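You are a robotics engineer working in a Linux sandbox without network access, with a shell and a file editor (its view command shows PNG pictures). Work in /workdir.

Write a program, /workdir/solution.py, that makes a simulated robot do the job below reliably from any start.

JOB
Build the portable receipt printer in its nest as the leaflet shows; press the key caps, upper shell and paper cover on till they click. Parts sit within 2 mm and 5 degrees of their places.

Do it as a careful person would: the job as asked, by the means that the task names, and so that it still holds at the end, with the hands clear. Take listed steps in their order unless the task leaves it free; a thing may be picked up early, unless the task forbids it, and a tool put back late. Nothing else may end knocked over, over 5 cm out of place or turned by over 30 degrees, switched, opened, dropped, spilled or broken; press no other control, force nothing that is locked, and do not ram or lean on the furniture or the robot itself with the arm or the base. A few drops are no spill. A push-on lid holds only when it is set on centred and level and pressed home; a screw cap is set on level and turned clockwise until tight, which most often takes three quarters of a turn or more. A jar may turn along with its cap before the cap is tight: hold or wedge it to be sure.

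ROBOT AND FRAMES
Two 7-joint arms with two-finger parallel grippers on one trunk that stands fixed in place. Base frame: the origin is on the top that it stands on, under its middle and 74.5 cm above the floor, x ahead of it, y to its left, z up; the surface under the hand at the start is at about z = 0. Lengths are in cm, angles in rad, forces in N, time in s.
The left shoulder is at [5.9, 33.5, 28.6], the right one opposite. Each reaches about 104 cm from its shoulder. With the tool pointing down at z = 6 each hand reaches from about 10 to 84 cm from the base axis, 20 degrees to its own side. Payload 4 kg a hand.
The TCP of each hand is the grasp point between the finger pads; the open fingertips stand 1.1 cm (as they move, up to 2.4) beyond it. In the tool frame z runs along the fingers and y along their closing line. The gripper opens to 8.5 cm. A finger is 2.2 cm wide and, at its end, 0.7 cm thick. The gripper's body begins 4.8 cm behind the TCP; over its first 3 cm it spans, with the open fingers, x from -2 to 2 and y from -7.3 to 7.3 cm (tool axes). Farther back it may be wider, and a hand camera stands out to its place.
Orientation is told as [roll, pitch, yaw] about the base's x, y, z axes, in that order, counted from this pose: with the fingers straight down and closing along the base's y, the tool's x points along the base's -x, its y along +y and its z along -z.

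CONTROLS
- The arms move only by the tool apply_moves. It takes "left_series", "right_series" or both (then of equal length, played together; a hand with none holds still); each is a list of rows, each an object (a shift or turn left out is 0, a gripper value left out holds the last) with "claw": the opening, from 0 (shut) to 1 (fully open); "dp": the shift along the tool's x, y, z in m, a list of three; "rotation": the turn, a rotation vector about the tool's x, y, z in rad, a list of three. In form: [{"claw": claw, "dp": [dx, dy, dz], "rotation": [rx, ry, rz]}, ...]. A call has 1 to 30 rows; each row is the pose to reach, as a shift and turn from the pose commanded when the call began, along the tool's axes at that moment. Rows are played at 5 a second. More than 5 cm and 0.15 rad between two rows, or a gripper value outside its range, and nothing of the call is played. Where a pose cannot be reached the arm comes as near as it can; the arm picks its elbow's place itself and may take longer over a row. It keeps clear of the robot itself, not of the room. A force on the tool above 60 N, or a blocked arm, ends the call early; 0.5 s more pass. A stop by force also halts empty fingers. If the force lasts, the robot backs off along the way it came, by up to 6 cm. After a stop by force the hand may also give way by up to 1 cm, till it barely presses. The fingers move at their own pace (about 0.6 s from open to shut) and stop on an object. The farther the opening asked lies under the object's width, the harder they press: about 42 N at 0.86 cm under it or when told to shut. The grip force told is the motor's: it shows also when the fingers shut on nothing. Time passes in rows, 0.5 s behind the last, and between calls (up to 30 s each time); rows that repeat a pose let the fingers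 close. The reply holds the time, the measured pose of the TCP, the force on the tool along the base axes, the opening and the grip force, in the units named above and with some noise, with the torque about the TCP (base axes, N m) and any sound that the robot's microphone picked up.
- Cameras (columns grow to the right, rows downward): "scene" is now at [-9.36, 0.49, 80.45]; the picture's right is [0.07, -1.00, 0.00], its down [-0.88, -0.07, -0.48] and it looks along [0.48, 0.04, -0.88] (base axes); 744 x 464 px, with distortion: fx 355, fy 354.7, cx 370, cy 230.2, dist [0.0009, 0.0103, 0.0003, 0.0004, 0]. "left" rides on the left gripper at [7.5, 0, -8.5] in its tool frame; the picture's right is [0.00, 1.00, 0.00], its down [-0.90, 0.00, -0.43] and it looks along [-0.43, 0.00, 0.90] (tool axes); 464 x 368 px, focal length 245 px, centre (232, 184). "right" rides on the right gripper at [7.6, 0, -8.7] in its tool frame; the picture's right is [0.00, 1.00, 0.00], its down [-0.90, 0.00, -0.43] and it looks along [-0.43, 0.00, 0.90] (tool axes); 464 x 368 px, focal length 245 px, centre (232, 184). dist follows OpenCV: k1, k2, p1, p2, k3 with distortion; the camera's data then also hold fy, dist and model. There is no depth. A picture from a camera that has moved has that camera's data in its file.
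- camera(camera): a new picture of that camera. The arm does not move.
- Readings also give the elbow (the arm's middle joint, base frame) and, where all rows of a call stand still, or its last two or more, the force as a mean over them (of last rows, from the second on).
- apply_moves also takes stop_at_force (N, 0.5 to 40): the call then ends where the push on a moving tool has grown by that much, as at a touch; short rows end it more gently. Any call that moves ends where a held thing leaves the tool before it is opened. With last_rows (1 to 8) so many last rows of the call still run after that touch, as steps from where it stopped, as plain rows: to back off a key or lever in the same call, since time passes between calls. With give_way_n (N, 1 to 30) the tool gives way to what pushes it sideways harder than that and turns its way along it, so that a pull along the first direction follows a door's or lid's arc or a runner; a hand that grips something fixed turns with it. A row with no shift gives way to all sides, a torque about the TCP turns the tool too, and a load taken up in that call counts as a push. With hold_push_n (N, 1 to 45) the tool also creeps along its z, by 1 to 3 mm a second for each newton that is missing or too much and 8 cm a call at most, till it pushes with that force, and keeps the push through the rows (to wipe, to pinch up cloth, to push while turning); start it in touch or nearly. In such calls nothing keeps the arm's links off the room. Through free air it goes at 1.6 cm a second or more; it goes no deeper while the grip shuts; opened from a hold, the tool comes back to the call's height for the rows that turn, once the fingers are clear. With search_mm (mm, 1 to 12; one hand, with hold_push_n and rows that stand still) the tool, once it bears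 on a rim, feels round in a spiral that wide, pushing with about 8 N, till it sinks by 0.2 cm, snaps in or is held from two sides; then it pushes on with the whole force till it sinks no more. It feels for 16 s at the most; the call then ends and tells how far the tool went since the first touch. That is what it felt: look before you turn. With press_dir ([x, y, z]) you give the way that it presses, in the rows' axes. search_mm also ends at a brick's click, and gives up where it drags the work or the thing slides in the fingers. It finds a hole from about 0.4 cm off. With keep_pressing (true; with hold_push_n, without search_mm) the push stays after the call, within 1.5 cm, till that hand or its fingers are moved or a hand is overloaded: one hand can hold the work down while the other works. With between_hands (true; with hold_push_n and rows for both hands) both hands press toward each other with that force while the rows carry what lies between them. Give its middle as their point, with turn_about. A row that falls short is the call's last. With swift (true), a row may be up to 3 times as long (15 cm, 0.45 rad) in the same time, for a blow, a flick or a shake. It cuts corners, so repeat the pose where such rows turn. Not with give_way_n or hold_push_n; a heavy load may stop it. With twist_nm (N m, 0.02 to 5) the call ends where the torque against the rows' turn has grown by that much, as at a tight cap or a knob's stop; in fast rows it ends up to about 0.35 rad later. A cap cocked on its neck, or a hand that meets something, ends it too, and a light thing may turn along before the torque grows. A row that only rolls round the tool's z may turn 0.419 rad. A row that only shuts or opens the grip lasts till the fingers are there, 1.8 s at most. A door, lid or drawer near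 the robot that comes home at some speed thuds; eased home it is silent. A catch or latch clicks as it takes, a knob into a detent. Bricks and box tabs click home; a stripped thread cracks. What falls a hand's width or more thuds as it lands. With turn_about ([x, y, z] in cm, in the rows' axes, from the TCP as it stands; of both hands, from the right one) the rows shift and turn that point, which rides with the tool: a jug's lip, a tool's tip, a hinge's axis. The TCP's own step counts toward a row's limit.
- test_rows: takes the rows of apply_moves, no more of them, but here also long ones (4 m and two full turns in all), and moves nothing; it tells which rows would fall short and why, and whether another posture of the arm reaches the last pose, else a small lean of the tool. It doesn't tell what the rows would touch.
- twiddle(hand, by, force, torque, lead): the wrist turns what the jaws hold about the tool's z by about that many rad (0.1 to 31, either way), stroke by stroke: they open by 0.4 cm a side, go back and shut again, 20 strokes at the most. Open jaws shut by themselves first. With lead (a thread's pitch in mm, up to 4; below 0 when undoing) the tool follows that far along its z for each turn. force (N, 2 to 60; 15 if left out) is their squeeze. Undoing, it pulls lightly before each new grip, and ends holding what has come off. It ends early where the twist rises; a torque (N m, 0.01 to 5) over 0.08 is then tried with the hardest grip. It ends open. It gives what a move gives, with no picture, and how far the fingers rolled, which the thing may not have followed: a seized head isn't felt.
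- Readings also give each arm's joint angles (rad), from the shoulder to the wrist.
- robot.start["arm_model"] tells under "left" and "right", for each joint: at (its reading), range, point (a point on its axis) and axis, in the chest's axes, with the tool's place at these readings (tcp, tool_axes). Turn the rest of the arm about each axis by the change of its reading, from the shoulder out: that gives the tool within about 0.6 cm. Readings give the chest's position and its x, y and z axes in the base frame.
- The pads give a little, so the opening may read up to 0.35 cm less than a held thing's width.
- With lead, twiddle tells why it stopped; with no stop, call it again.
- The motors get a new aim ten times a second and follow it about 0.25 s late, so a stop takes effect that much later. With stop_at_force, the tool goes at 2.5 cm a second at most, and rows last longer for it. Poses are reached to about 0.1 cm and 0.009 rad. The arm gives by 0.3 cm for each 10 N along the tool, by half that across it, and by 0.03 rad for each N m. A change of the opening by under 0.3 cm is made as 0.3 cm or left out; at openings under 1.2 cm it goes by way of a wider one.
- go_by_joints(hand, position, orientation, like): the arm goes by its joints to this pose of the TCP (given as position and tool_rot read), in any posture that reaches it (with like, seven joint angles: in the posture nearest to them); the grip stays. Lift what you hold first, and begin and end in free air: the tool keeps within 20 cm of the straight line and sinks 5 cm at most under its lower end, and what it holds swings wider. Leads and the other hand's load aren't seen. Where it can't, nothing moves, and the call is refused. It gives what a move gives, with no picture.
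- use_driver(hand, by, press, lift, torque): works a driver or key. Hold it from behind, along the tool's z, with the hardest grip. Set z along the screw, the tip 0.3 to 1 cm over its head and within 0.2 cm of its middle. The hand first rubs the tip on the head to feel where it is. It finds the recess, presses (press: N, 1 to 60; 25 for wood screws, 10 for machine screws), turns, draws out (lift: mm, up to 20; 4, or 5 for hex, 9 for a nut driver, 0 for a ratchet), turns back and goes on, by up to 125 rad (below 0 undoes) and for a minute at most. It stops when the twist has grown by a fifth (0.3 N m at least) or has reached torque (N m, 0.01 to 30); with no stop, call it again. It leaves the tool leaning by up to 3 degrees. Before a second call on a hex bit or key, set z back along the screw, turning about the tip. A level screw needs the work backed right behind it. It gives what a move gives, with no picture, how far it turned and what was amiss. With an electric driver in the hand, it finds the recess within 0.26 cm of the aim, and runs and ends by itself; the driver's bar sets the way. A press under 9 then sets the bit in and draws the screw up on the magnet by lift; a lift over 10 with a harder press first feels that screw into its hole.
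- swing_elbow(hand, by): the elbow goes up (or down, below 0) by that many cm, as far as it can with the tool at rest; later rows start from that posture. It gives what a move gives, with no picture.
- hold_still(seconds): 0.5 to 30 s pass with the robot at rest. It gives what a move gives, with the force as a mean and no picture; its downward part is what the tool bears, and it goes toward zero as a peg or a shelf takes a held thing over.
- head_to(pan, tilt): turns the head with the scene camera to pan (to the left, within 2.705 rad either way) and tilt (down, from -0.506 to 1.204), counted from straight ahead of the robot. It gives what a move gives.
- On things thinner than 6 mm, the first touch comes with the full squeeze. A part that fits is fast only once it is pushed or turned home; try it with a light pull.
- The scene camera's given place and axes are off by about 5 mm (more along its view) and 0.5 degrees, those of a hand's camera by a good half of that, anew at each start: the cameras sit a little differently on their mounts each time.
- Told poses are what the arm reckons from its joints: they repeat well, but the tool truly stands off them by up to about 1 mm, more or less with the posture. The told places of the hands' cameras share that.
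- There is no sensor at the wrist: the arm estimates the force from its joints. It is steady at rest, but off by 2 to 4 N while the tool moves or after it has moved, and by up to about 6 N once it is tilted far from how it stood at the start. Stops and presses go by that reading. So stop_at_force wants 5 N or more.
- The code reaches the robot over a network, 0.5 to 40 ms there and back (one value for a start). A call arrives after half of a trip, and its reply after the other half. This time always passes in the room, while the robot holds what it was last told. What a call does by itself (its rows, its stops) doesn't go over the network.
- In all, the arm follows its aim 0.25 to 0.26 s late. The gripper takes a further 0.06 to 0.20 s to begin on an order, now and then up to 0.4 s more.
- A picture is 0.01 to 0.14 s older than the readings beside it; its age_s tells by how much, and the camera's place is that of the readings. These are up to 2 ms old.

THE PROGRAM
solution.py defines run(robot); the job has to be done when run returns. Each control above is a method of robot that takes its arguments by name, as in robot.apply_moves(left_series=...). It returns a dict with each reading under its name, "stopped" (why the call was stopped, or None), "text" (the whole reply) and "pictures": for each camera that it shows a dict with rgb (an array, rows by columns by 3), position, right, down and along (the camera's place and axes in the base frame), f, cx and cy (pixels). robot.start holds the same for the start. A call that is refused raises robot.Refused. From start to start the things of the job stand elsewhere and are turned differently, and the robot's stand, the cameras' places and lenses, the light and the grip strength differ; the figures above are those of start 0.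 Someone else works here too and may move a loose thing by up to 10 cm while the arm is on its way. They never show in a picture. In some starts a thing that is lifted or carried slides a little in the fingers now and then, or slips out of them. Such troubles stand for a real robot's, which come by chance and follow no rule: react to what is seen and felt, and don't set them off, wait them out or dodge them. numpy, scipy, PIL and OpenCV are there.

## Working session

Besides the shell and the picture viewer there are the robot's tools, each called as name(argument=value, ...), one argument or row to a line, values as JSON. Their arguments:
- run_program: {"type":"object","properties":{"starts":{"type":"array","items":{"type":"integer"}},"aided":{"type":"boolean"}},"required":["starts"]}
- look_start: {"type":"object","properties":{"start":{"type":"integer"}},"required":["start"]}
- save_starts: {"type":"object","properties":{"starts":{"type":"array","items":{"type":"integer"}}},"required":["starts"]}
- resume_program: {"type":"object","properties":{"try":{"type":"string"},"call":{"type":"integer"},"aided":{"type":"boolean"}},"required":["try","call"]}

Start 0 reads:
clock: 0.0
left_position: [42.18, 18.39, 34.59]
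left_tool_rot: [0.003, 0.002, 0.004]
left_wrist_force: [0.0, 0.0, 0.0]
left_moment: [0.0, 0.0, 0.0]
left_opening: 8.51
left_gripper_force: 0.1
left_joint angles: [-0.108, 0.246, -0.639, 1.503, 0.148, 1.445, 2.604]
left_elbow: [15.68, 34.7, 69.49]
right_position: [48.29, -24.91, 30.35]
right_tool_rot: [0.0, 0.0, 0.0]
right_wrist_force: [0.0, 0.0, 0.0]
right_moment: [0.0, 0.0, 0.0]
right_opening: 8.51
right_gripper_force: 0.0
right_joint angles: [-0.565, 0.618, -1.318, 1.482, 0.599, 1.497, 2.395]
right_elbow: [25.59, -46.68, 63.22]
chest position: [-0.01, -0.0, 28.57]
chest axes: [[1.0, 0.0004, 0.0], [-0.0004, 1.0, 0.0], [0.0, 0.0, 1.0]]
head pan, tilt: [0.075, 1.073]
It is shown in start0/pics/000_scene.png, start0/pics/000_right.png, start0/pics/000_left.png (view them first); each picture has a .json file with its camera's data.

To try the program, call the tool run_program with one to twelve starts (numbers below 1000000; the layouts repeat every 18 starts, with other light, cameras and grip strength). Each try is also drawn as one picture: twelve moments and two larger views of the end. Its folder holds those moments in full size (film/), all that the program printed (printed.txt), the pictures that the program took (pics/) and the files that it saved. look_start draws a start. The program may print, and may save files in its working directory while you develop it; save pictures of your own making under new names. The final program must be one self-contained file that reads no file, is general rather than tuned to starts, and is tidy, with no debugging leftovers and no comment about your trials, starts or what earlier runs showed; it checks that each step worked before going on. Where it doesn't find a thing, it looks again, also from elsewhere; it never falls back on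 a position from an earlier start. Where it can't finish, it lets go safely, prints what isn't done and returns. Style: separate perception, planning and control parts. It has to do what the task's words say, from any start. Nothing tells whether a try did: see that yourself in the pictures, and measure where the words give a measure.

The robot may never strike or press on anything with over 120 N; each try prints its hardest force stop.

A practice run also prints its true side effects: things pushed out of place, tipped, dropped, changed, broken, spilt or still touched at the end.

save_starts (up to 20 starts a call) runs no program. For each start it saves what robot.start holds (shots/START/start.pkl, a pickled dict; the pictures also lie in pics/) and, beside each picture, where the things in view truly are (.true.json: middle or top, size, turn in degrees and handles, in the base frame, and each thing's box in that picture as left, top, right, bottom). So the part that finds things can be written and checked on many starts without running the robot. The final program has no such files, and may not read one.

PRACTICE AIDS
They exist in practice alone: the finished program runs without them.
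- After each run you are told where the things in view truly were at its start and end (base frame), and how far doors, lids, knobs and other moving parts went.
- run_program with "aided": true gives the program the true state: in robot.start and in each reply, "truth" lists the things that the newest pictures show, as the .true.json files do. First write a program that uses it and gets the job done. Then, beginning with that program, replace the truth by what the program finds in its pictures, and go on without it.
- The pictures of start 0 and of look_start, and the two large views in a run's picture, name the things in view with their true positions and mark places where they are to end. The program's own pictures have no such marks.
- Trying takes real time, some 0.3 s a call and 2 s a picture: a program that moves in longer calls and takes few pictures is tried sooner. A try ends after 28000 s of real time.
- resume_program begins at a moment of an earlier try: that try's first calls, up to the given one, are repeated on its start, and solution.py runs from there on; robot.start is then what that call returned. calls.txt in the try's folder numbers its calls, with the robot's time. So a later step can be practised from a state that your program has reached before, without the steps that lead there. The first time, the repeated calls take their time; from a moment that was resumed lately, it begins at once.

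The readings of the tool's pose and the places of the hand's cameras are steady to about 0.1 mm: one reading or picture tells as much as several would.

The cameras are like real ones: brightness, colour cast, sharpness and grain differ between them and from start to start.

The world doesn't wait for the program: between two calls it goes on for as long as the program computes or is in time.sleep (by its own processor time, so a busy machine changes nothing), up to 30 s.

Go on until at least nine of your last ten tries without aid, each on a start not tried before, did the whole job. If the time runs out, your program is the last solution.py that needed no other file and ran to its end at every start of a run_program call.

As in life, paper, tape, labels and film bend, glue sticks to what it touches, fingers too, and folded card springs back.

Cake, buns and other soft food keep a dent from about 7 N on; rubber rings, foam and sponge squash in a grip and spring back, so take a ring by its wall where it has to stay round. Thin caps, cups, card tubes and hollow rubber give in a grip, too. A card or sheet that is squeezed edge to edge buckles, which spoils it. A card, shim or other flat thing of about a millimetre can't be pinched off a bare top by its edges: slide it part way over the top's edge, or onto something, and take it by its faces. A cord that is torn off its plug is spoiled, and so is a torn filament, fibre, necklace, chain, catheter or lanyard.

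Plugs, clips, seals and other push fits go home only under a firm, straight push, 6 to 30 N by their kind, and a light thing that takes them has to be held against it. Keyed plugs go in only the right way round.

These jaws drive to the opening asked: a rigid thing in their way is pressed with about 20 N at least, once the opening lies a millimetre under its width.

```bash
cd /workdir; ls -laR . | head -50; cat start0/pics/*.json; nproc; python3 -c "import cv2, scipy, numpy; print(cv2.__version__, scipy.__version__, numpy.__version__)"
```

```text
.:
total 16
drwxr-xr-x  4 agent agent 4096 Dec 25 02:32 .
drwxr-xr-x 22 root  root  4096 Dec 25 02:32 ..
drwxr-xr-x  2 agent agent 4096 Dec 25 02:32 pics
drwxr-xr-x  3 agent agent 4096 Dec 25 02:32 start0

./pics:
total 8
drwxr-xr-x 2 agent agent 4096 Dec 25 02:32 .
drwxr-xr-x 4 agent agent 4096 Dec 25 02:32 ..

./start0:
total 12
drwxr-xr-x 3 agent agent 4096 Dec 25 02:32 .
drwxr-xr-x 4 agent agent 4096 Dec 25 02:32 ..
drwxr-xr-x 2 agent agent 4096 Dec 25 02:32 pics

./start0/pics:
total 1052
drwxr-xr-x 2 agent agent   4096 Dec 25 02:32 .
drwxr-xr-x 3 agent agent   4096 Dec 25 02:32 ..
-rw-r--r-- 1 agent agent    191 Jan  1  1970 000_left.json
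-rw-r--r-- 1 agent agent 245260 Jan  1  1970 000_left.png
-rw-r--r-- 1 agent agent    194 Jan  1  1970 000_right.json
-rw-r--r-- 1 agent agent 256532 Jan  1  1970 000_right.png
-rw-r--r-- 1 agent agent    270 Jan  1  1970 000_scene.json
-rw-r--r-- 1 agent agent 549760 Jan  1  1970 000_scene.png
{"position": [34.48, 18.28, 43.16], "right": [-0.002, 1.0, 0.0032], "down": [0.9037, 0.0005, 0.4281], "along": [0.4281, 0.0037, -0.9037], "f": 245.3, "cx": 232.0, "cy": 184.0, "age_s": 0.087}{"position": [40.75, -24.9, 38.95], "right": [0.0004, 1.0, -0.0007], "down": [0.9029, -0.0001, 0.4299], "along": [0.4299, -0.0008, -0.9029], "f": 245.3, "cx": 232.0, "cy": 184.0, "age_s": 0.082}{"position": [-9.36, 0.49, 80.45], "right": [0.0747, -0.9972, 0.0], "down": [-0.8762, -0.0656, -0.4774], "along": [0.476, 0.0357, -0.8787], "f": 355.0, "cx": 370.0, "cy": 230.2, "fy": 354.7, "dist": [0.0009, 0.0103, 0.0003, 0.0004, 0], "model": "radial", "age_s": 0.113}2
4.12.0 1.16.1 2.3.5
```

View /workdir/start0/pics/000_scene.png

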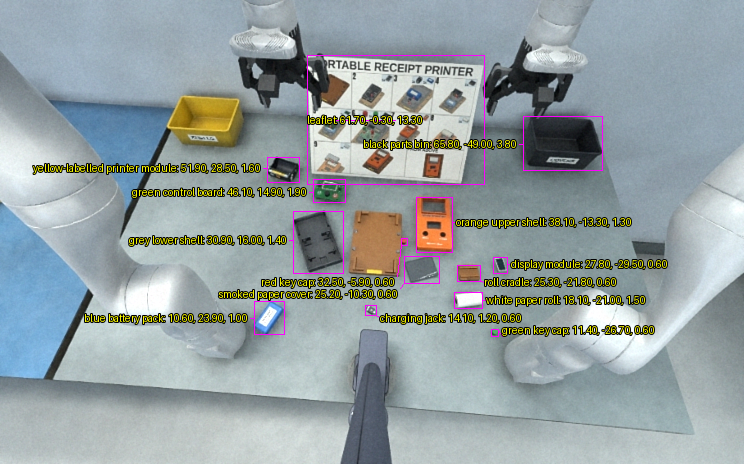

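View /workdir/start0/pics/000_right.png

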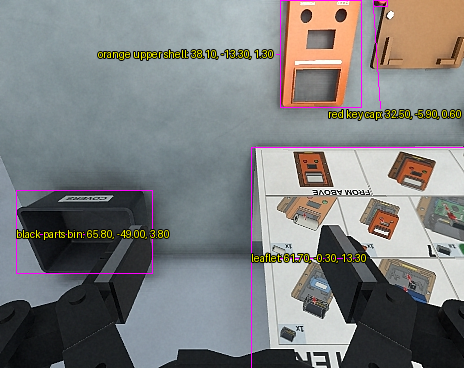

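View /workdir/start0/pics/000_left.png

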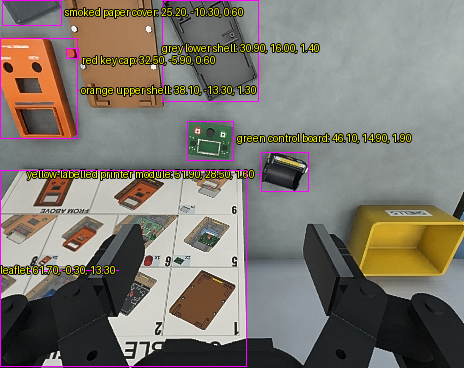

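save_starts(
  starts=[0,1,2,3,4,5,6,7,8,9,10,11,12,13,14,15,16,17],
)

```text
shots/0: start.pkl, pics/000_scene.true.json, pics/000_right.true.json, pics/000_left.true.json
shots/1: start.pkl, pics/000_scene.true.json, pics/000_right.true.json, pics/000_left.true.json
shots/2: start.pkl, pics/000_scene.true.json, pics/000_right.true.json, pics/000_left.true.json
shots/3: start.pkl, pics/000_scene.true.json, pics/000_right.true.json, pics/000_left.true.json
shots/4: start.pkl, pics/000_scene.true.json, pics/000_right.true.json, pics/000_left.true.json
shots/5: start.pkl, pics/000_scene.true.json, pics/000_right.true.json, pics/000_left.true.json
shots/6: start.pkl, pics/000_scene.true.json, pics/000_right.true.json, pics/000_left.true.json
shots/7: start.pkl, pics/000_scene.true.json, pics/000_right.true.json, pics/000_left.true.json
shots/8: start.pkl, pics/000_scene.true.json, pics/000_right.true.json, pics/000_left.true.json
shots/9: start.pkl, pics/000_scene.true.json, pics/000_right.true.json, pics/000_left.true.json
shots/10: start.pkl, pics/000_scene.true.json, pics/000_right.true.json, pics/000_left.true.json
shots/11: start.pkl, pics/000_scene.true.json, pics/000_right.true.json, pics/000_left.true.json
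shots/12: start.pkl, pics/000_scene.true.json, pics/000_right.true.json, pics/000_left.true.json
shots/13: start.pkl, pics/000_scene.true.json, pics/000_right.true.json, pics/000_left.true.json
shots/14: start.pkl, pics/000_scene.true.json, pics/000_right.true.json, pics/000_left.true.json
shots/15: start.pkl, pics/000_scene.true.json, pics/000_right.true.json, pics/000_left.true.json
shots/16: start.pkl, pics/000_scene.true.json, pics/000_right.true.json, pics/000_left.true.json
shots/17: start.pkl, pics/000_scene.true.json, pics/000_right.true.json, pics/000_left.true.json
```

```bash
cd /workdir; ls shots/0/pics; cat shots/0/pics/000_scene.true.json; echo; python3 -c "
import pickle
d=pickle.load(open('shots/0/start.pkl','rb'))
for k,v in d.items():
    if k!='pictures': print(k,':',v)
    else:
        for c,p in v.items(): print(c,{a:(b if a!='rgb' else b.shape) for a,b in p.items()})
"
```

```text
000_left.json
000_left.png
000_left.true.json
000_right.json
000_right.png
000_right.true.json
000_scene.json
000_scene.png
000_scene.true.json
{"time_s": 0.0, "things": [{"name": "grey lower shell", "centre": [30.9, 16.0, 1.4], "size": [8.8, 15.0, 2.8], "yaw": -65.0, "tilt": 0, "foot_top_z": [0.0, 2.8], "box": [293, 211, 343, 273]}, {"name": "blue battery pack", "centre": [10.6, 23.9, 1.0], "size": [6.7, 3.7, 1.9], "yaw": 155.0, "tilt": 0, "foot_top_z": [0.0, 1.9], "box": [254, 301, 284, 334]}, {"name": "charging jack", "centre": [14.1, 1.2, 0.6], "size": [2.2, 1.3, 1.1], "yaw": -116.0, "tilt": 0, "foot_top_z": [0.0, 1.1], "box": [365, 305, 376, 315]}, {"name": "yellow-labelled printer module", "centre": [51.9, 28.5, 1.6], "size": [7.1, 5.6, 3.2], "yaw": 73.0, "tilt": 0, "foot_top_z": [0.0, 3.2], "box": [267, 157, 299, 182]}, {"name": "green control board", "centre": [46.1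, 14.9, 1.9], "size": [7.6, 6.0, 1.1], "yaw": -98.0, "tilt": 0, "foot_top_z": [1.4, 2.5], "box": [313, 179, 345, 202]}, {"name": "display module", "centre": [27.8, -29.5, 0.6], "size": [3.4, 2.0, 1.2], "yaw": 12.0, "tilt": 0, "foot_top_z": [0.0, 1.2], "box": [493, 257, 507, 273]}, {"name": "white paper roll", "centre": [18.1, -21.0, 1.5], "size": [5.7, 3.0, 3.0], "yaw": 102.0, "tilt": 137, "foot_top_z": [-0.6, 3.6], "box": [454, 292, 482, 308]}, {"name": "green key cap", "centre": [11.4, -26.7, 0.6], "size": [1.3, 1.3, 1.2], "yaw": -148.0, "tilt": 0, "foot_top_z": [0.0, 1.3], "box": [491, 329, 498, 336]}, {"name": "red key cap", "centre": [32.5, -5.9, 0.6], "size": [1.3, 1.3, 1.2], "yaw": 136.0, "tilt": 0, "foot_top_z": [0.0, 1.3], "box": [401, 238, 407, 245]}, {"name": "orange upper shell", "centre": [38.1, -13.3, 1.3], "size": [8.8, 15.0, 2.6], "yaw": -89.0, "tilt": 0, "foot_top_z": [0.0, 2.6], "box": [416, 197, 452, 252]}, {"name": "smoked paper cover", "centre": [25.2, -10.3, 0.6], "size": [7.0, 5.2, 1.2], "yaw": 109.0, "tilt": 0, "foot_top_z": [0.0, 1.2], "box": [404, 256, 439, 283]}, {"name": "leaflet", "centre": [61.7, -0.3, 13.3], "size": [42.0, 19.3, 26.5], "yaw": -90.0, "tilt": 0, "foot_top_z": [0.0, 26.5], "box": [307, 55, 484, 184]}, {"name": "roll cradle", "centre": [25.3, -21.8, 0.6], "size": [5.0, 4.0, 1.1], "yaw": -84.0, "tilt": 0, "foot_top_z": [0.0, 1.1], "box": [457, 265, 480, 281]}, {"name": "black parts bin", "centre": [65.8, -49.0, 3.8], "size": [17.0, 12.5, 7.5], "yaw": -90.0, "tilt": 0, "foot_top_z": [0.0, 7.5], "box": [523, 116, 602, 170]}]}
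stopped : None
text : clock: 0.0
left_position: [42.18, 18.39, 34.59]
left_tool_rot: [0.003, 0.002, 0.004]
left_wrist_force: [0.0, 0.0, 0.0]
left_moment: [0.0, 0.0, 0.0]
left_opening: 8.51
left_gripper_force: 0.1
left_joint angles: [-0.108, 0.246, -0.639, 1.503, 0.148, 1.445, 2.604]
left_elbow: [15.68, 34.7, 69.49]
right_position: [48.29, -24.91, 30.35]
right_tool_rot: [0.0, 0.0, 0.0]
right_wrist_force: [0.0, 0.0, 0.0]
right_moment: [0.0, 0.0, 0.0]
right_opening: 8.51
right_gripper_force: 0.0
right_joint angles: [-0.565, 0.618, -1.318, 1.482, 0.599, 1.497, 2.395]
right_elbow: [25.59, -46.68, 63.22]
chest position: [-0.01, -0.0, 28.57]
chest axes: [[1.0, 0.0004, 0.0], [-0.0004, 1.0, 0.0], [0.0, 0.0, 1.0]]
head pan, tilt: [0.075, 1.073]
clock : 0.0
left_position : [42.18, 18.39, 34.59]
left_tool_rot : [0.003, 0.002, 0.004]
left_wrist_force : [0.0, 0.0, 0.0]
left_moment : [0.0, 0.0, 0.0]
left_opening : 8.51
left_gripper_force : 0.1
left_joint angles : [-0.108, 0.246, -0.639, 1.503, 0.148, 1.445, 2.604]
left_elbow : [15.68, 34.7, 69.49]
right_position : [48.29, -24.91, 30.35]
right_tool_rot : [0.0, 0.0, 0.0]
right_wrist_force : [0.0, 0.0, 0.0]
right_moment : [0.0, 0.0, 0.0]
right_opening : 8.51
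right_gripper_force : 0.0
right_joint angles : [-0.565, 0.618, -1.318, 1.482, 0.599, 1.497, 2.395]
right_elbow : [25.59, -46.68, 63.22]
chest position : [-0.01, -0.0, 28.57]
chest axes : [[1.0, 0.0004, 0.0], [-0.0004, 1.0, 0.0], [0.0, 0.0, 1.0]]
head pan, tilt : [0.075, 1.073]
scene {'position': array([-9.36,  0.49, 80.45]), 'right': array([ 0.0747, -0.9972,  0.    ]), 'down': array([-0.8762, -0.0656, -0.4774]), 'along': array([ 0.476 ,  0.0357, -0.8787]), 'f': 355.0, 'cx': 370.0, 'cy': 230.2, 'fy': 354.7, 'dist': array([0.0009, 0.0103, 0.0003, 0.0004, 0.    ]), 'model': 'radial', 'age_s': 0.113, 'rgb': (464, 744, 3)}
right {'position': array([ 40.75, -24.9 ,  38.95]), 'right': array([ 4.e-04,  1.e+00, -7.e-04]), 'down': array([ 9.029e-01, -1.000e-04,  4.299e-01]), 'along': array([ 4.299e-01, -8.000e-04, -9.029e-01]), 'f': 245.3, 'cx': 232.0, 'cy': 184.0, 'age_s': 0.082, 'rgb': (368, 464, 3)}
left {'position': array([34.48, 18.28, 43.16]), 'right': array([-0.002 ,  1.    ,  0.0032]), 'down': array([9.037e-01, 5.000e-04, 4.281e-01]), 'along': array([ 0.4281,  0.0037, -0.9037]), 'f': 245.3, 'cx': 232.0, 'cy': 184.0, 'age_s': 0.087, 'rgb': (368, 464, 3)}
arm_model : {'left': {'at': [-0.10751, 0.24609, -0.63809, 1.5022, 0.14923, 1.44531, 2.60368], 'range': [[-3.05433, 3.05433], [-2.19911, 2.19911], [-3.05433, 3.05433], [0.03491, 2.53073], [-3.05433, 3.05433], [-2.04204, 2.04204], [-3.05433, 3.05433]], 'point': [[6.0, 33.0, -12.83], [5.94, 33.53, 0.0], [10.97, 34.72, 20.41], [15.75, 34.72, 40.91], [33.22, 23.63, 38.32], [42.25, 18.26, 36.95], [42.21, 18.31, 20.21]], 'axis': [[0.0, 0.0, -1.0], [-0.1074, 0.9942, 0.0], [0.2421, 0.0261, 0.9699], [0.4882, 0.8606, -0.1451], [0.8531, -0.5056, -0.1287], [0.5101, 0.8601, 0.0024], [-0.0018, 0.0039, -1.0]], 'slides': [False, False, False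, False, False, False, False], 'tcp': [42.18, 18.37, 6.0], 'tool_axes': [[-1.0, -0.0025, 0.0018], [-0.0025, 1.0, 0.0039], [-0.0018, 0.0039, -1.0]]}, 'right': {'at': [-0.56618, 0.61854, -1.3186, 1.48231, 0.59812, 1.49802, 2.39424], 'range': [[-3.05433, 3.05433], [-2.19911, 2.19911], [-3.05433, 3.05433], [0.03491, 2.53073], [-3.05433, 3.05433], [-2.04204, 2.04204], [-3.05433, 3.05433]], 'point': [[6.0, -33.0, -12.83], [5.71, -33.45, 0.0], [15.67, -40.54, 17.14], [25.62, -46.67, 34.64], [40.53, -32.14, 33.49], [48.27, -24.94, 32.73], [48.26, -24.93, 15.98]], 'axis': [[0.0, 0.0, 1.0], [0.5364, 0.844, 0.0], [-0.4894, 0.311, -0.8147], [-0.532, 0.6338, 0.5615], [-0.7315, -0.678, 0.0722], [-0.6798, 0.7334, -0.0002], [-0.0005, -0.0002, 1.0]], 'slides': [False, False, False, False, False, False, False], 'tcp': [48.27, -24.92, 1.78], 'tool_axes': [[-1.0, -0.0001, -0.0005], [-0.0001, 1.0, 0.0002], [0.0005, 0.0002, -1.0]]}}
```

```bash
cd /workdir; python3 -c "
from PIL import Image
for k in range(3):
    W=Image.new('RGB',(744*2,464*3))
    for i in range(6):
        W.paste(Image.open(f'shots/{k*6+i}/pics/000_scene.png'),((i%2)*744,(i//2)*464))
    W.save(f'/tmp/m{k}.png')
"
```

```text
(no output)
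```

View /tmp/m0.png

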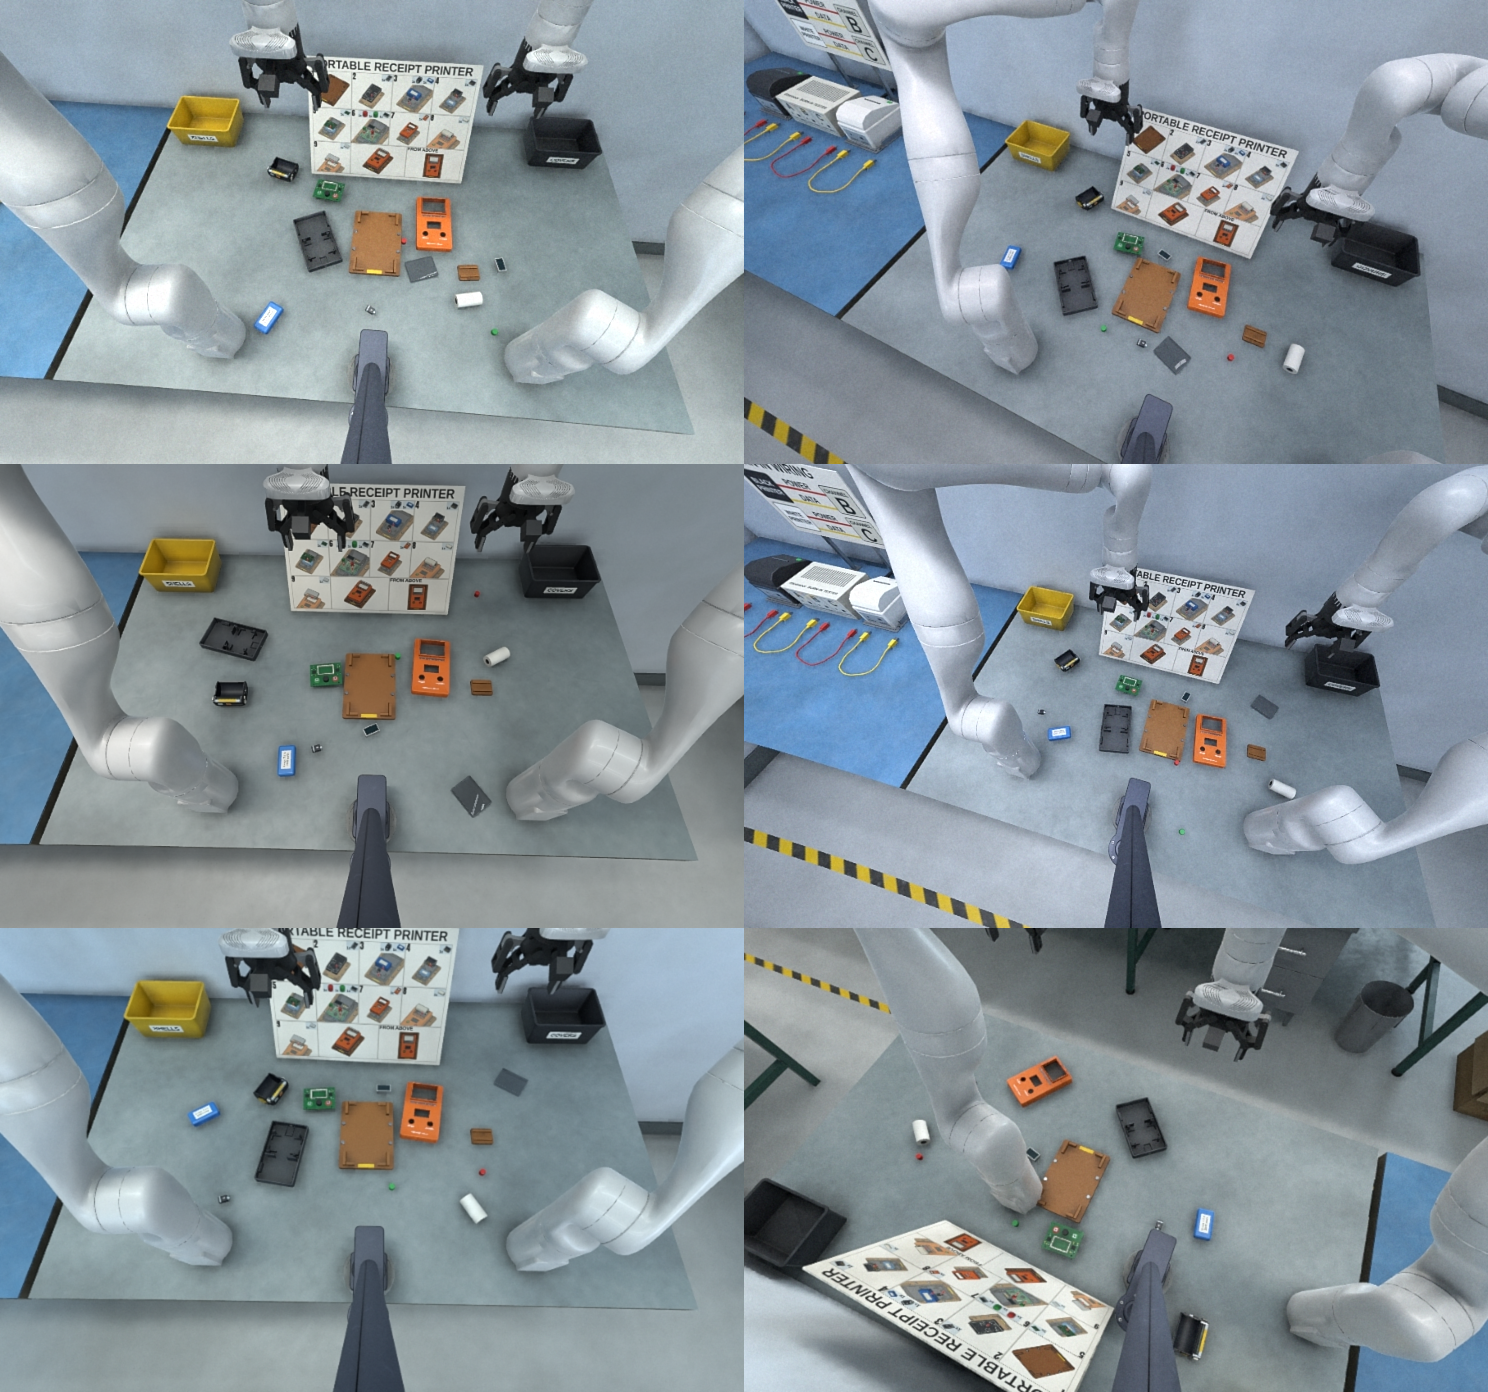

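View /tmp/m1.png

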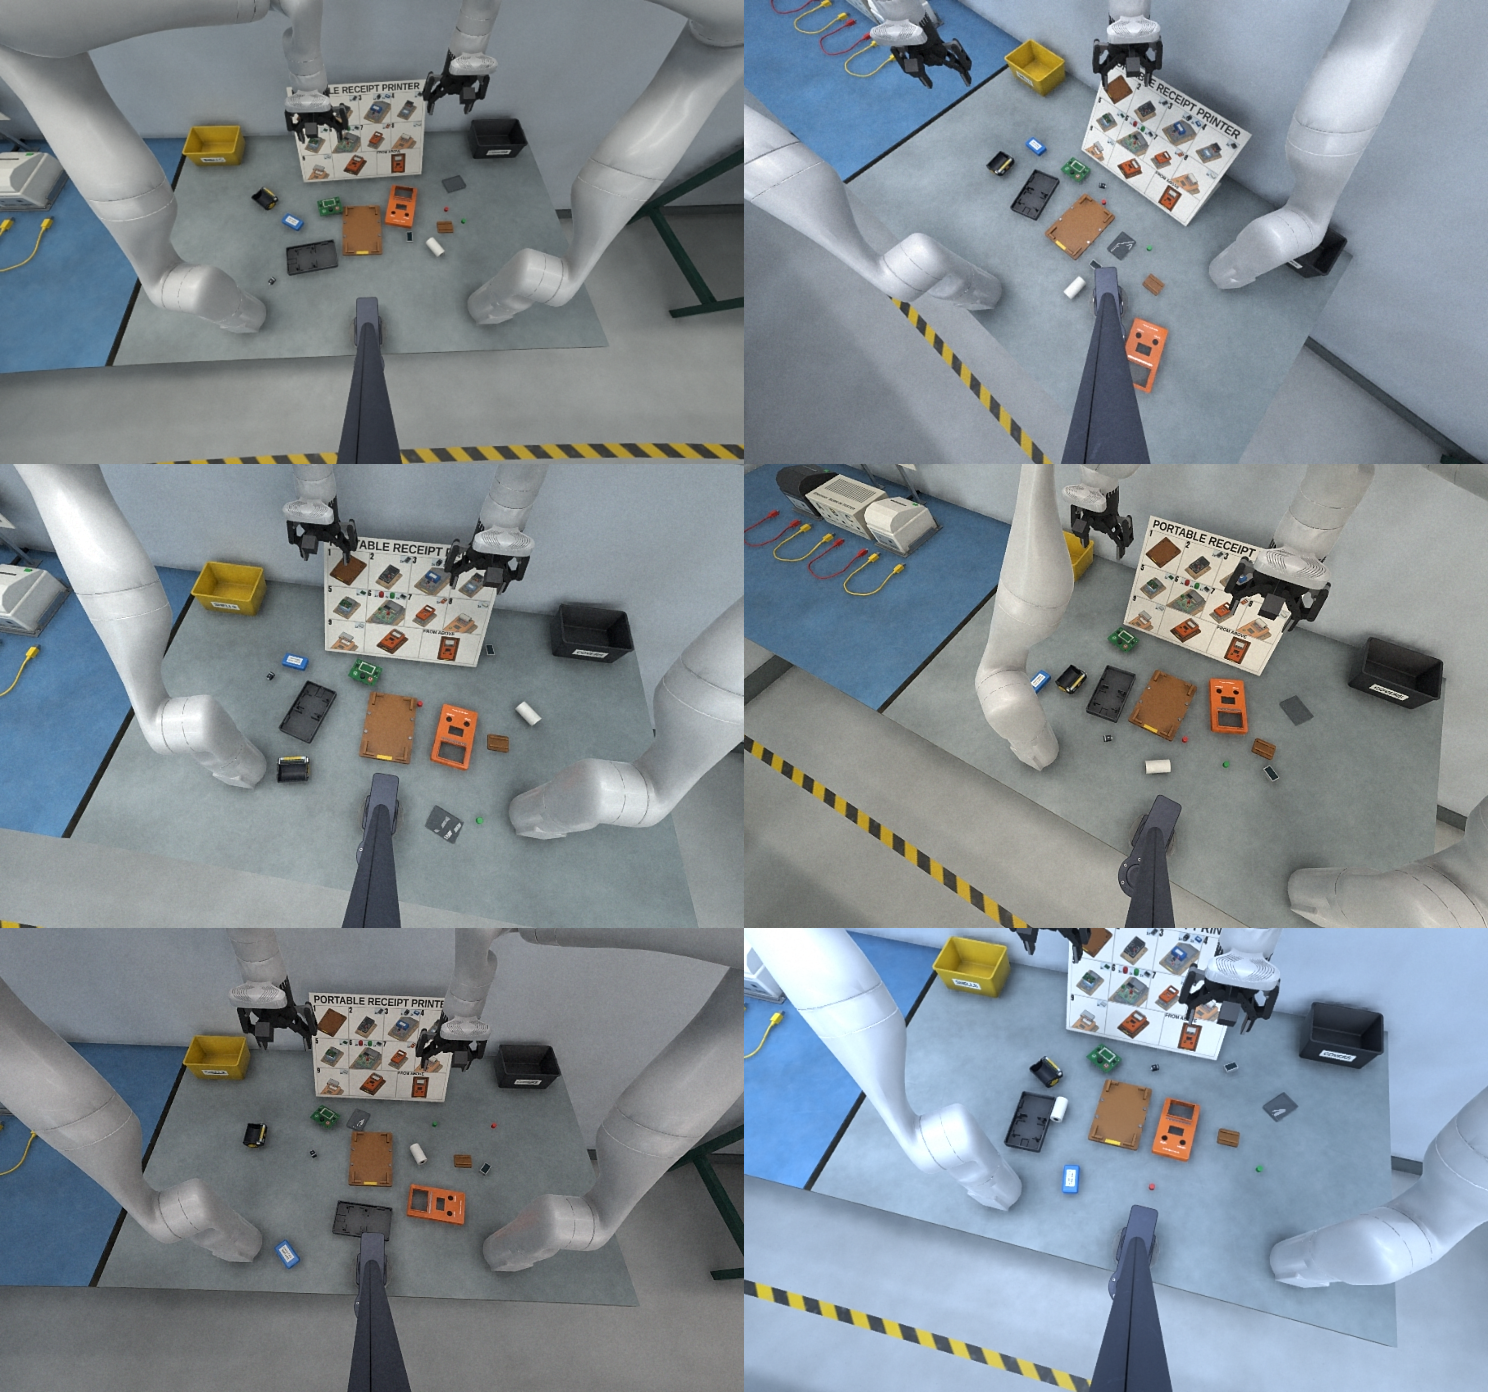

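View /tmp/m2.png

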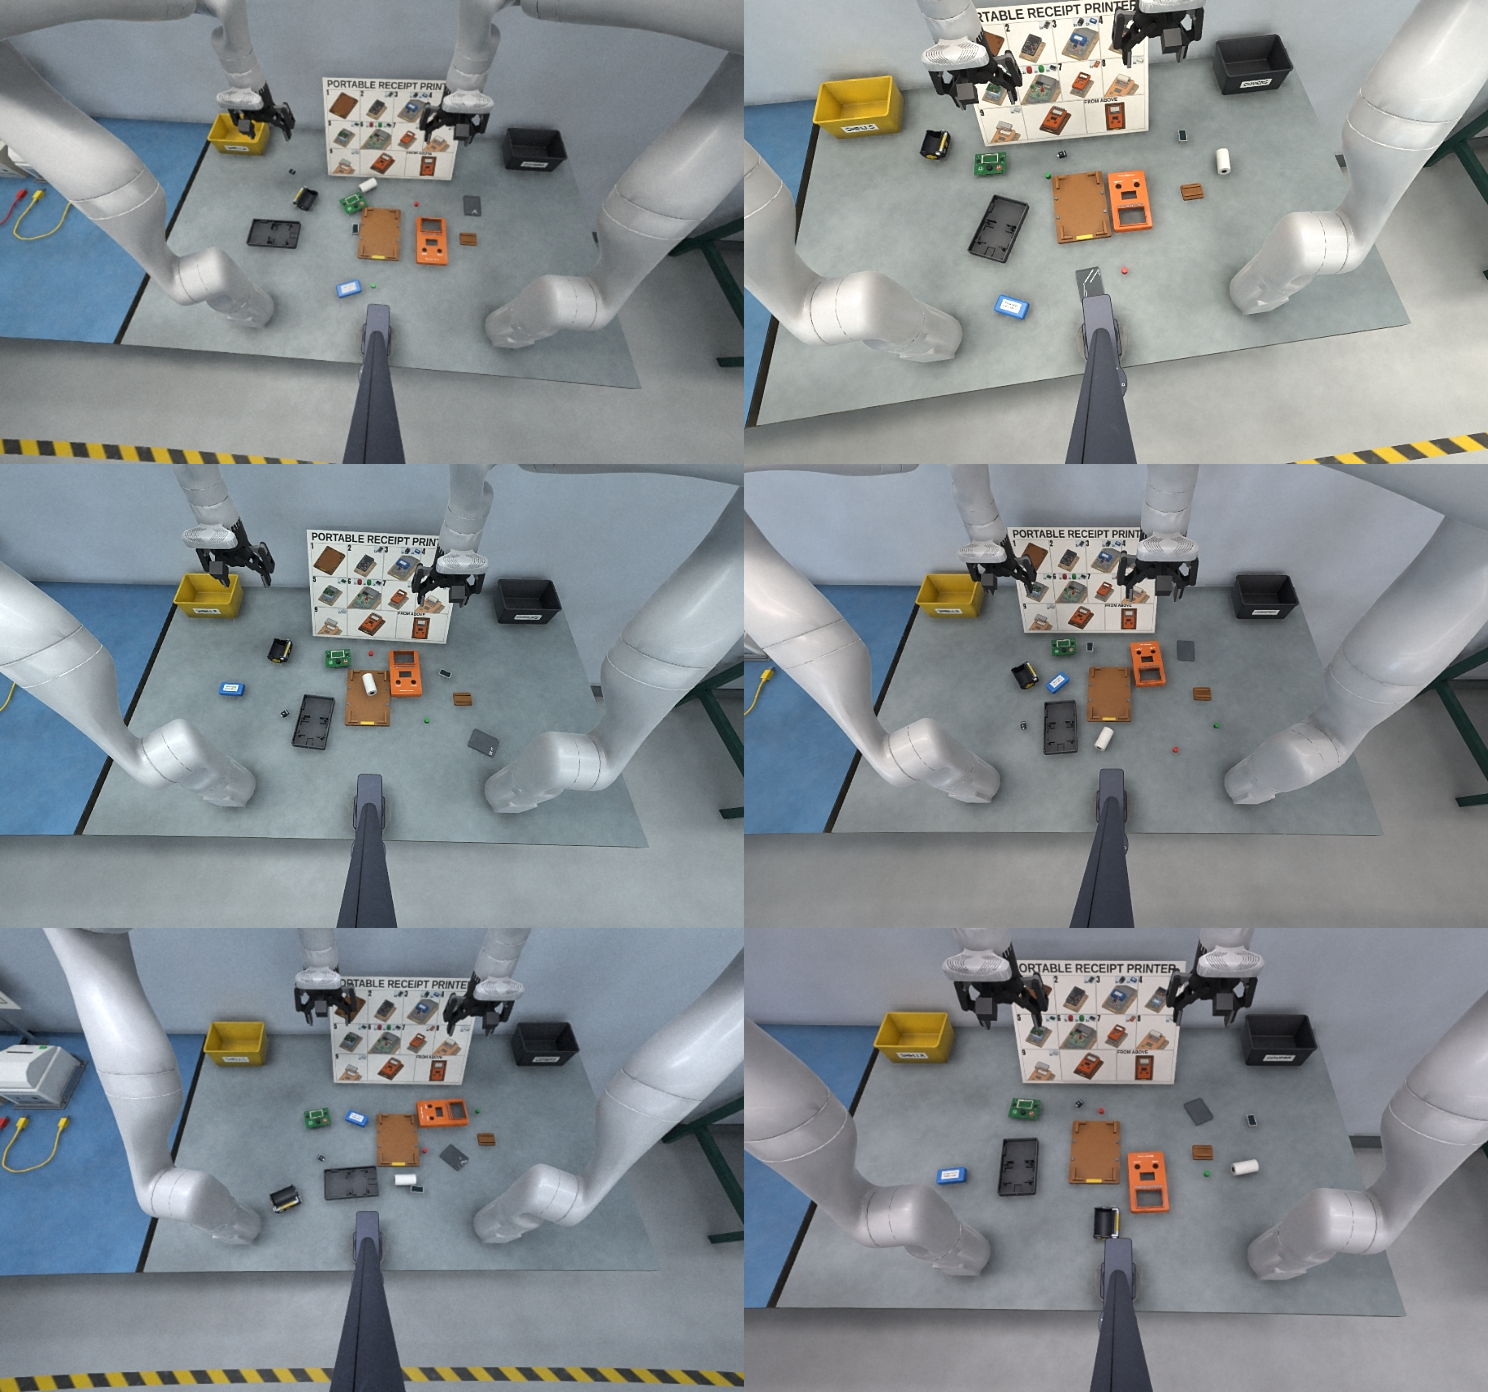

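```bash
cd /workdir; python3 -c "
import json,pickle
for s in range(18):
    th={}
    for c in ['scene','left','right']:
        for t in json.load(open(f'shots/{s}/pics/000_{c}.true.json'))['things']:
            th[t['name']]=t
    d=pickle.load(open(f'shots/{s}/start.pkl','rb'))
    print('---',s,d['left_position'],d['left_tool_rot'],d['right_position'],d['right_tool_rot'],d['head pan, tilt'] if 'head pan, tilt' in d else d['text'].splitlines()[-1], d['pictures']['scene']['f'],d['pictures']['left']['f'],d['pictures']['right']['f'])
    print('  '+'; '.join(f\"{n.split()[0][:4]}{n.split()[-1][:5]} {t['centre'][0]:.0f},{t['centre'][1]:.0f},{t['centre'][2]} y{t['yaw']:.0f}\"+(f\" t{t['tilt']}\" if t['tilt'] else '') for n,t in th.items()))
"
```

```text
--- 0 [42.18, 18.39, 34.59] [0.003, 0.002, 0.004] [48.29, -24.91, 30.35] [0.0, 0.0, 0.0] [0.075, 1.073] 355.0 245.3 245.3
  greyshell 31,16,1.4 y-65; bluepack 11,24,1.0 y155; charjack 14,1,0.6 y-116; yellmodul 52,28,1.6 y73; greeboard 46,15,1.9 y-98; dispmodul 28,-30,0.6 y12; whitroll 18,-21,1.5 y102 t137; greecap 11,-27,0.6 y-148; redcap 32,-6,0.6 y136; oranshell 38,-13,1.3 y-89; smokcover 25,-10,0.6 y109; leafleafl 62,-0,13.3 y-90; rollcradl 25,-22,0.6 y-84; blacbin 66,-49,3.8 y-90
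--- 1 [52.98, 30.87, 28.1] [0.0, -0.001, 0.002] [43.63, -14.58, 26.08] [0.001, -0.002, 0.001] [0.417, 0.93] 352.1 245.3 245.3
  greyshell 26,29,1.4 y129; bluepack 26,48,1.0 y12; charjack 19,8,0.6 y-90; yellmodul 53,38,1.6 y156; greeboard 43,21,1.9 y-80; dispmodul 44,11,0.6 y-108; whitroll 30,-25,1.5 y-10; greecap 19,17,0.6 y8; redcap 24,-12,0.6 y125; oranshell 40,-3,1.3 y-83; smokcover 20,0,0.6 y-113; rollcradl 32,-16,0.6 y-90; leafleafl 63,10,13.3 y-91; blacbin 66,-39,3.8 y-90; yellbin 66,63,3.8 y-90
--- 2 [44.57, 11.24, 31.45] [0.0, 0.0, 0.0] [48.46, -24.58, 28.35] [0.0, 0.0, 0.0] [0.026, 1.119] 370.1 245.3 245.3
  greyshell 44,36,1.4 y-15; bluepack 12,19,1.0 y5; charjack 16,12,0.6 y-73; yellmodul 28,34,1.6 y91; greeboard 34,12,1.9 y-83; dispmodul 20,0,0.6 y116; whitroll 40,-30,1.5 y120; greecap 40,-6,0.6 y-46; redcap 61,-28,0.6 y135; oranshell 37,-14,1.3 y-95; smokcover 6,-21,0.6 y-143; leafleafl 63,2,13.3 y-91; rollcradl 32,-26,0.6 y-90; blacbin 66,-49,3.8 y-90
--- 3 [43.22, 15.68, 27.15] [0.0, 0.0, 0.002] [44.56, -31.17, 27.16] [0.002, 0.0, -0.003] [0.288, 1.063] 281.4 245.3 245.3
  greyshell 23,10,1.4 y101; bluepack 16,26,1.0 y115; charjack 22,34,0.6 y-82; yellmodul 42,33,1.6 y149; greeboard 38,10,1.9 y-93; dispmodul 39,-8,0.6 y163; whitroll 18,-37,1.5 y78; greecap 0,-13,0.6 y83; redcap 17,-9,0.6 y48; oranshell 27,-17,1.3 y-86; smokcover 43,-33,0.6 y63; leafleafl 57,3,13.3 y-91; rollcradl 27,-31,0.6 y-90; blacbin 61,-54,3.8 y-90; yellbin 61,48,3.8 y-90
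--- 4 [42.99, 16.29, 29.54] [0.0, 0.0, 0.0] [46.94, -27.37, 29.99] [0.002, -0.002, 0.0] [0.01, 1.152] 378.7 245.3 245.3
  greyshell 26,20,1.4 y81; bluepack 36,40,1.0 y-57; charjack 15,32,0.6 y-72; yellmodul 43,24,1.6 y153; greeboard 41,13,1.9 y-86; dispmodul 44,-3,0.6 y90; whitroll 14,-22,1.5 y32; greecap 19,-5,0.6 y-89; redcap 23,-25,0.6 y-24; oranshell 38,-12,1.3 y-98; smokcover 47,-35,0.6 y-122; leafleafl 63,3,13.3 y-92; rollcradl 32,-26,0.6 y-90; blacbin 66,-49,3.8 y-90
--- 5 [42.35, 46.16, 34.41] [0.0, 0.001, 0.0] [37.38, 4.27, 29.31] [0.0, 0.0, -0.002] [0.412, 1.148] 364.4 245.3 245.3
  greyshell 32,14,1.4 y-50; bluepack 15,-8,1.0 y10; charjack 11,1,0.6 y-175; yellmodul -7,-12,1.6 y-177; greeboard -0,19,1.9 y94; dispmodul 15,35,0.6 y75; whitroll 9,63,1.5 y-134; greecap -1,31,0.6 y56; redcap 4,60,0.6 y-27; oranshell 35,44,1.3 y-124; smokcover 25,62,0.6 y-7
--- 6 [44.72, 10.64, 27.56] [0.0, 0.0, 0.0] [49.55, -22.38, 31.45] [-0.002, -0.003, -0.002] [-0.031, 1.093] 279.0 245.3 245.3
  greyshell 23,16,1.4 y-171; bluepack 35,23,1.0 y58; charjack 16,28,0.6 y143; yellmodul 44,33,1.6 y-131; greeboard 40,12,1.9 y-77; dispmodul 28,-14,0.6 y-1; whitroll 24,-22,1.5 y32; greecap 34,-32,0.6 y31; redcap 38,-27,0.6 y29; oranshell 40,-12,1.3 y-103; smokcover 49,-32,0.6 y-73; leafleafl 62,1,13.3 y-87; boarrest 40,12,0.7 y-77; rollcradl 32,-26,0.6 y-90; blacbin 66,-49,3.8 y-90
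--- 7 [52.39, 34.62, 26.82] [0.002, 0.002, 0.002] [45.29, -8.1, 30.04] [0.0, 0.0, -0.002] [-0.089, 1.201] 286.8 245.3 245.3
  greyshell 34,20,1.4 y-119; bluepack 52,20,1.0 y43; charjack 36,-1,0.6 y-108; yellmodul 46,31,1.6 y142; greeboard 42,7,1.9 y-133; dispmodul 10,3,0.6 y-133; whitroll 5,8,1.5 y133; greecap 14,-13,0.6 y156; redcap 30,-1,0.6 y-135; oranshell -13,-7,1.3 y64; smokcover 16,-5,0.6 y-45; leafleafl 42,-16,13.3 y-136; yellbin 84,19,3.8 y-135
--- 8 [50.3, 20.64, 25.54] [0.0, 0.0, 0.0] [44.21, -12.56, 28.37] [0.0, 0.0, 0.0] [0.157, 1.117] 339.2 245.3 245.3
  greyshell 22,22,1.4 y75; bluepack 36,29,1.0 y83; charjack 31,35,0.6 y158; yellmodul 7,22,1.6 y-78; greeboard 36,10,1.9 y-106; dispmodul 49,-24,0.6 y12; whitroll 30,-33,1.5 y44; greecap 3,-22,0.6 y-63; redcap 29,-6,0.6 y-177; oranshell 22,-15,1.3 y82; smokcover 1,-14,0.6 y-112; leafleafl 52,1,13.3 y-88; rollcradl 22,-26,0.6 y-90; yellbin 56,53,3.8 y-90
--- 9 [49.11, 37.82, 27.11] [0.0, -0.002, 0.0] [37.61, -0.48, 34.69] [0.0, 0.0, 0.001] [0.487, 1.084] 334.5 245.3 245.3
  greyshell 28,25,1.4 y-84; bluepack 22,44,1.0 y172; charjack 16,19,0.6 y-54; yellmodul 26,36,1.6 y172; greeboard 45,30,1.9 y-105; dispmodul 26,-19,0.6 y-125; whitroll 15,5,1.5 y121; greecap 24,-9,0.6 y145; redcap 25,2,0.6 y64; oranshell 39,-4,1.3 y112; smokcover 46,-20,0.6 y-128; leafleafl 61,12,13.3 y-89; rollcradl 32,-16,0.6 y-90; yellbin 66,63,3.8 y-90
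--- 10 [41.34, 20.01, 33.66] [0.0, 0.0, 0.0] [43.3, -15.59, 26.89] [0.0, -0.002, 0.0] [0.023, 1.094] 307.8 245.3 245.3
  greyshell 13,3,1.4 y174; bluepack 4,21,1.0 y-139; charjack 32,18,0.6 y32; yellmodul 38,36,1.6 y179; greeboard 45,16,1.9 y-122; dispmodul 29,-32,0.6 y142; whitroll 33,-13,1.5 y-156 t108; greecap 44,-18,0.6 y137; redcap 44,-37,0.6 y116; oranshell 18,-17,1.3 y-8; smokcover 45,5,0.6 y-23; leafleafl 63,-1,13.3 y-91; rollcradl 32,-26,0.6 y-90; boarrest 45,16,0.7 y-122
--- 11 [46.5, 28.15, 30.88] [-0.002, -0.002, 0.002] [37.35, -4.6, 30.77] [0.0, 0.0, 0.002] [0.243, 1.201] 357.9 245.3 245.3
  greyshell 24,32,1.4 y-88; bluepack 12,18,1.0 y13; charjack 47,6,0.6 y121; yellmodul 38,32,1.6 y-123; greeboard 46,19,1.9 y-119; dispmodul 52,-14,0.6 y-53; whitroll 29,26,1.5 y1 t32; greecap 25,-24,0.6 y91; redcap 15,-1,0.6 y-10; oranshell 31,-3,1.3 y-92; smokcover 43,-27,0.6 y-41; leafleafl 63,11,13.3 y-90; rollcradl 32,-16,0.6 y-90
--- 12 [44.79, 30.77, 25.96] [0.0, 0.0, 0.002] [43.82, -13.81, 28.59] [0.001, -0.002, 0.0] [0.086, 1.087] 293.3 245.3 245.3
  greyshell 29,33,1.4 y0; bluepack 13,9,1.0 y111; charjack 54,33,0.6 y65; yellmodul 42,26,1.6 y-18; greeboard 42,10,1.9 y-58; dispmodul 32,9,0.6 y3; whitroll 49,6,1.5 y128 t21; greecap 15,2,0.6 y132; redcap 43,-10,0.6 y-2; oranshell 30,-15,1.3 y-90; smokcover 44,-28,0.6 y-1; leafleafl 63,-1,13.3 y-88; rollcradl 32,-26,0.6 y-90; yellbin 66,53,3.8 y-90
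--- 13 [43.42, 15.23, 25.35] [0.0, 0.0, 0.0] [43.15, -15.83, 31.21] [0.0, 0.0, 0.0] [-0.148, 1.148] 378.6 245.3 245.3
  greyshell 29,20,1.4 y-115; bluepack 10,18,1.0 y65; charjack 47,4,0.6 y100; yellmodul 54,35,1.6 y168; greeboard 46,22,1.9 y-93; dispmodul 48,-27,0.6 y173; whitroll 38,-35,1.5 y171; greecap 41,8,0.6 y108; redcap 14,-7,0.6 y-140; oranshell 31,-11,1.3 y88; smokcover 12,1,0.6 y4; boarrest 46,22,0.7 y-93; leafleafl 61,2,13.3 y-92; rollcradl 32,-26,0.6 y-90
--- 14 [45.93, 28.95, 28.81] [-0.002, 0.002, 0.002] [43.29, -15.58, 26.64] [0.0, -0.002, 0.0] [0.021, 1.094] 313.0 245.3 245.3
  greyshell 24,16,1.4 y-96; bluepack 33,40,1.0 y87; charjack 26,24,0.6 y132; yellmodul 46,28,1.6 y171; greeboard 44,10,1.9 y-83; dispmodul 40,-22,0.6 y-116; whitroll 35,1,2.3 y16; greecap 25,-15,0.6 y152; redcap 47,0,0.6 y-43; oranshell 40,-10,1.3 y-88; smokcover 19,-30,0.6 y-118; leafleafl 62,-2,13.3 y-93; rollcradl 32,-26,0.6 y-90; yellbin 66,53,3.8 y-90
--- 15 [48.05, 25.39, 24.33] [0.0, 0.0, 0.002] [36.68, -8.31, 34.13] [0.0, 0.0, 0.0] [0.002, 1.101] 310.3 245.3 245.3
  greyshell 21,14,1.4 y-85; bluepack 35,16,1.0 y137; charjack 22,25,0.6 y-168; yellmodul 37,26,1.6 y-148; greeboard 48,15,1.9 y-82; dispmodul 48,7,0.6 y179; whitroll 18,2,1.5 y-26; greecap 22,-29,0.6 y96; redcap 15,-17,0.6 y-3; oranshell 42,-10,1.3 y96; smokcover 47,-23,0.6 y177; leafleafl 64,8,13.3 y-90; rollcradl 32,-26,0.6 y-90; yellbin 66,53,3.8 y-90
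--- 16 [53.44, 9.8, 24.79] [0.0, 0.0, 0.0] [48.2, -25.08, 26.43] [0.0, 0.0, 0.0] [-0.003, 1.143] 298.8 245.3 245.3
  greyshell 18,5,1.4 y5; bluepack 39,3,1.0 y-113; charjack 26,14,0.6 y-122; yellmodul 13,22,1.6 y115; greeboard 39,15,1.9 y-78; dispmodul 16,-14,0.6 y-96; whitroll 18,-11,1.5 y-88 t146; greecap 42,-35,0.6 y127; redcap 28,-17,0.6 y92; oranshell 41,-23,1.3 y-177; smokcover 26,-25,0.6 y45; leafleafl 62,-10,13.3 y-91; rollcradl 32,-36,0.6 y-90; yellbin 66,43,3.8 y-90
--- 17 [41.38, 20.0, 33.05] [0.0, 0.0, 0.0] [43.37, -15.3, 32.32] [0.0, 0.002, 0.0] [0.017, 1.112] 359.4 245.3 245.3
  greyshell 27,25,1.4 y-87; bluepack 24,41,1.0 y-83; charjack 46,11,0.6 y137; yellmodul 13,3,1.6 y179; greeboard 44,25,1.9 y-95; dispmodul 41,-34,0.6 y5; whitroll 27,-30,1.5 y102; greecap 26,-21,0.6 y60; redcap 44,5,0.6 y116; oranshell 23,-7,1.3 y93; smokcover 44,-21,0.6 y25; boarrest 44,25,0.7 y-95; rollcradl 32,-21,0.6 y-90; leafleafl 63,6,13.3 y-90
```

look_start(
  start=5,
)

```text
clock: 0.0
left_position: [42.35, 46.16, 34.41]
left_tool_rot: [0.0, 0.001, 0.0]
left_wrist_force: [0.0, 0.0, 0.0]
left_moment: [0.0, 0.0, 0.0]
left_opening: 8.53
left_gripper_force: 0.1
left_joint angles: [0.22, 0.202, 0.717, 1.555, -0.133, 1.436, -2.637]
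left_elbow: [14.81, 31.7, 69.72]
right_position: [37.38, 4.27, 29.31]
right_tool_rot: [0.0, 0.0, -0.002]
right_wrist_force: [0.0, 0.0, 0.0]
right_moment: [0.0, 0.0, 0.0]
right_opening: 8.53
right_gripper_force: 0.1
right_joint angles: [0.913, 0.438, 0.07, 1.337, -0.031, 1.367, 2.299]
right_elbow: [17.39, -19.21, 66.71]
chest position: [-0.01, -0.01, 28.59]
chest axes: [[1.0, -0.0002, 0.0], [0.0002, 1.0, 0.0], [0.0, 0.0, 1.0]]
head pan, tilt: [0.412, 1.148]
pictures: runs/002_start5/pics/000_scene.png, runs/002_start5/pics/000_right.png, runs/002_start5/pics/000_left.png
```

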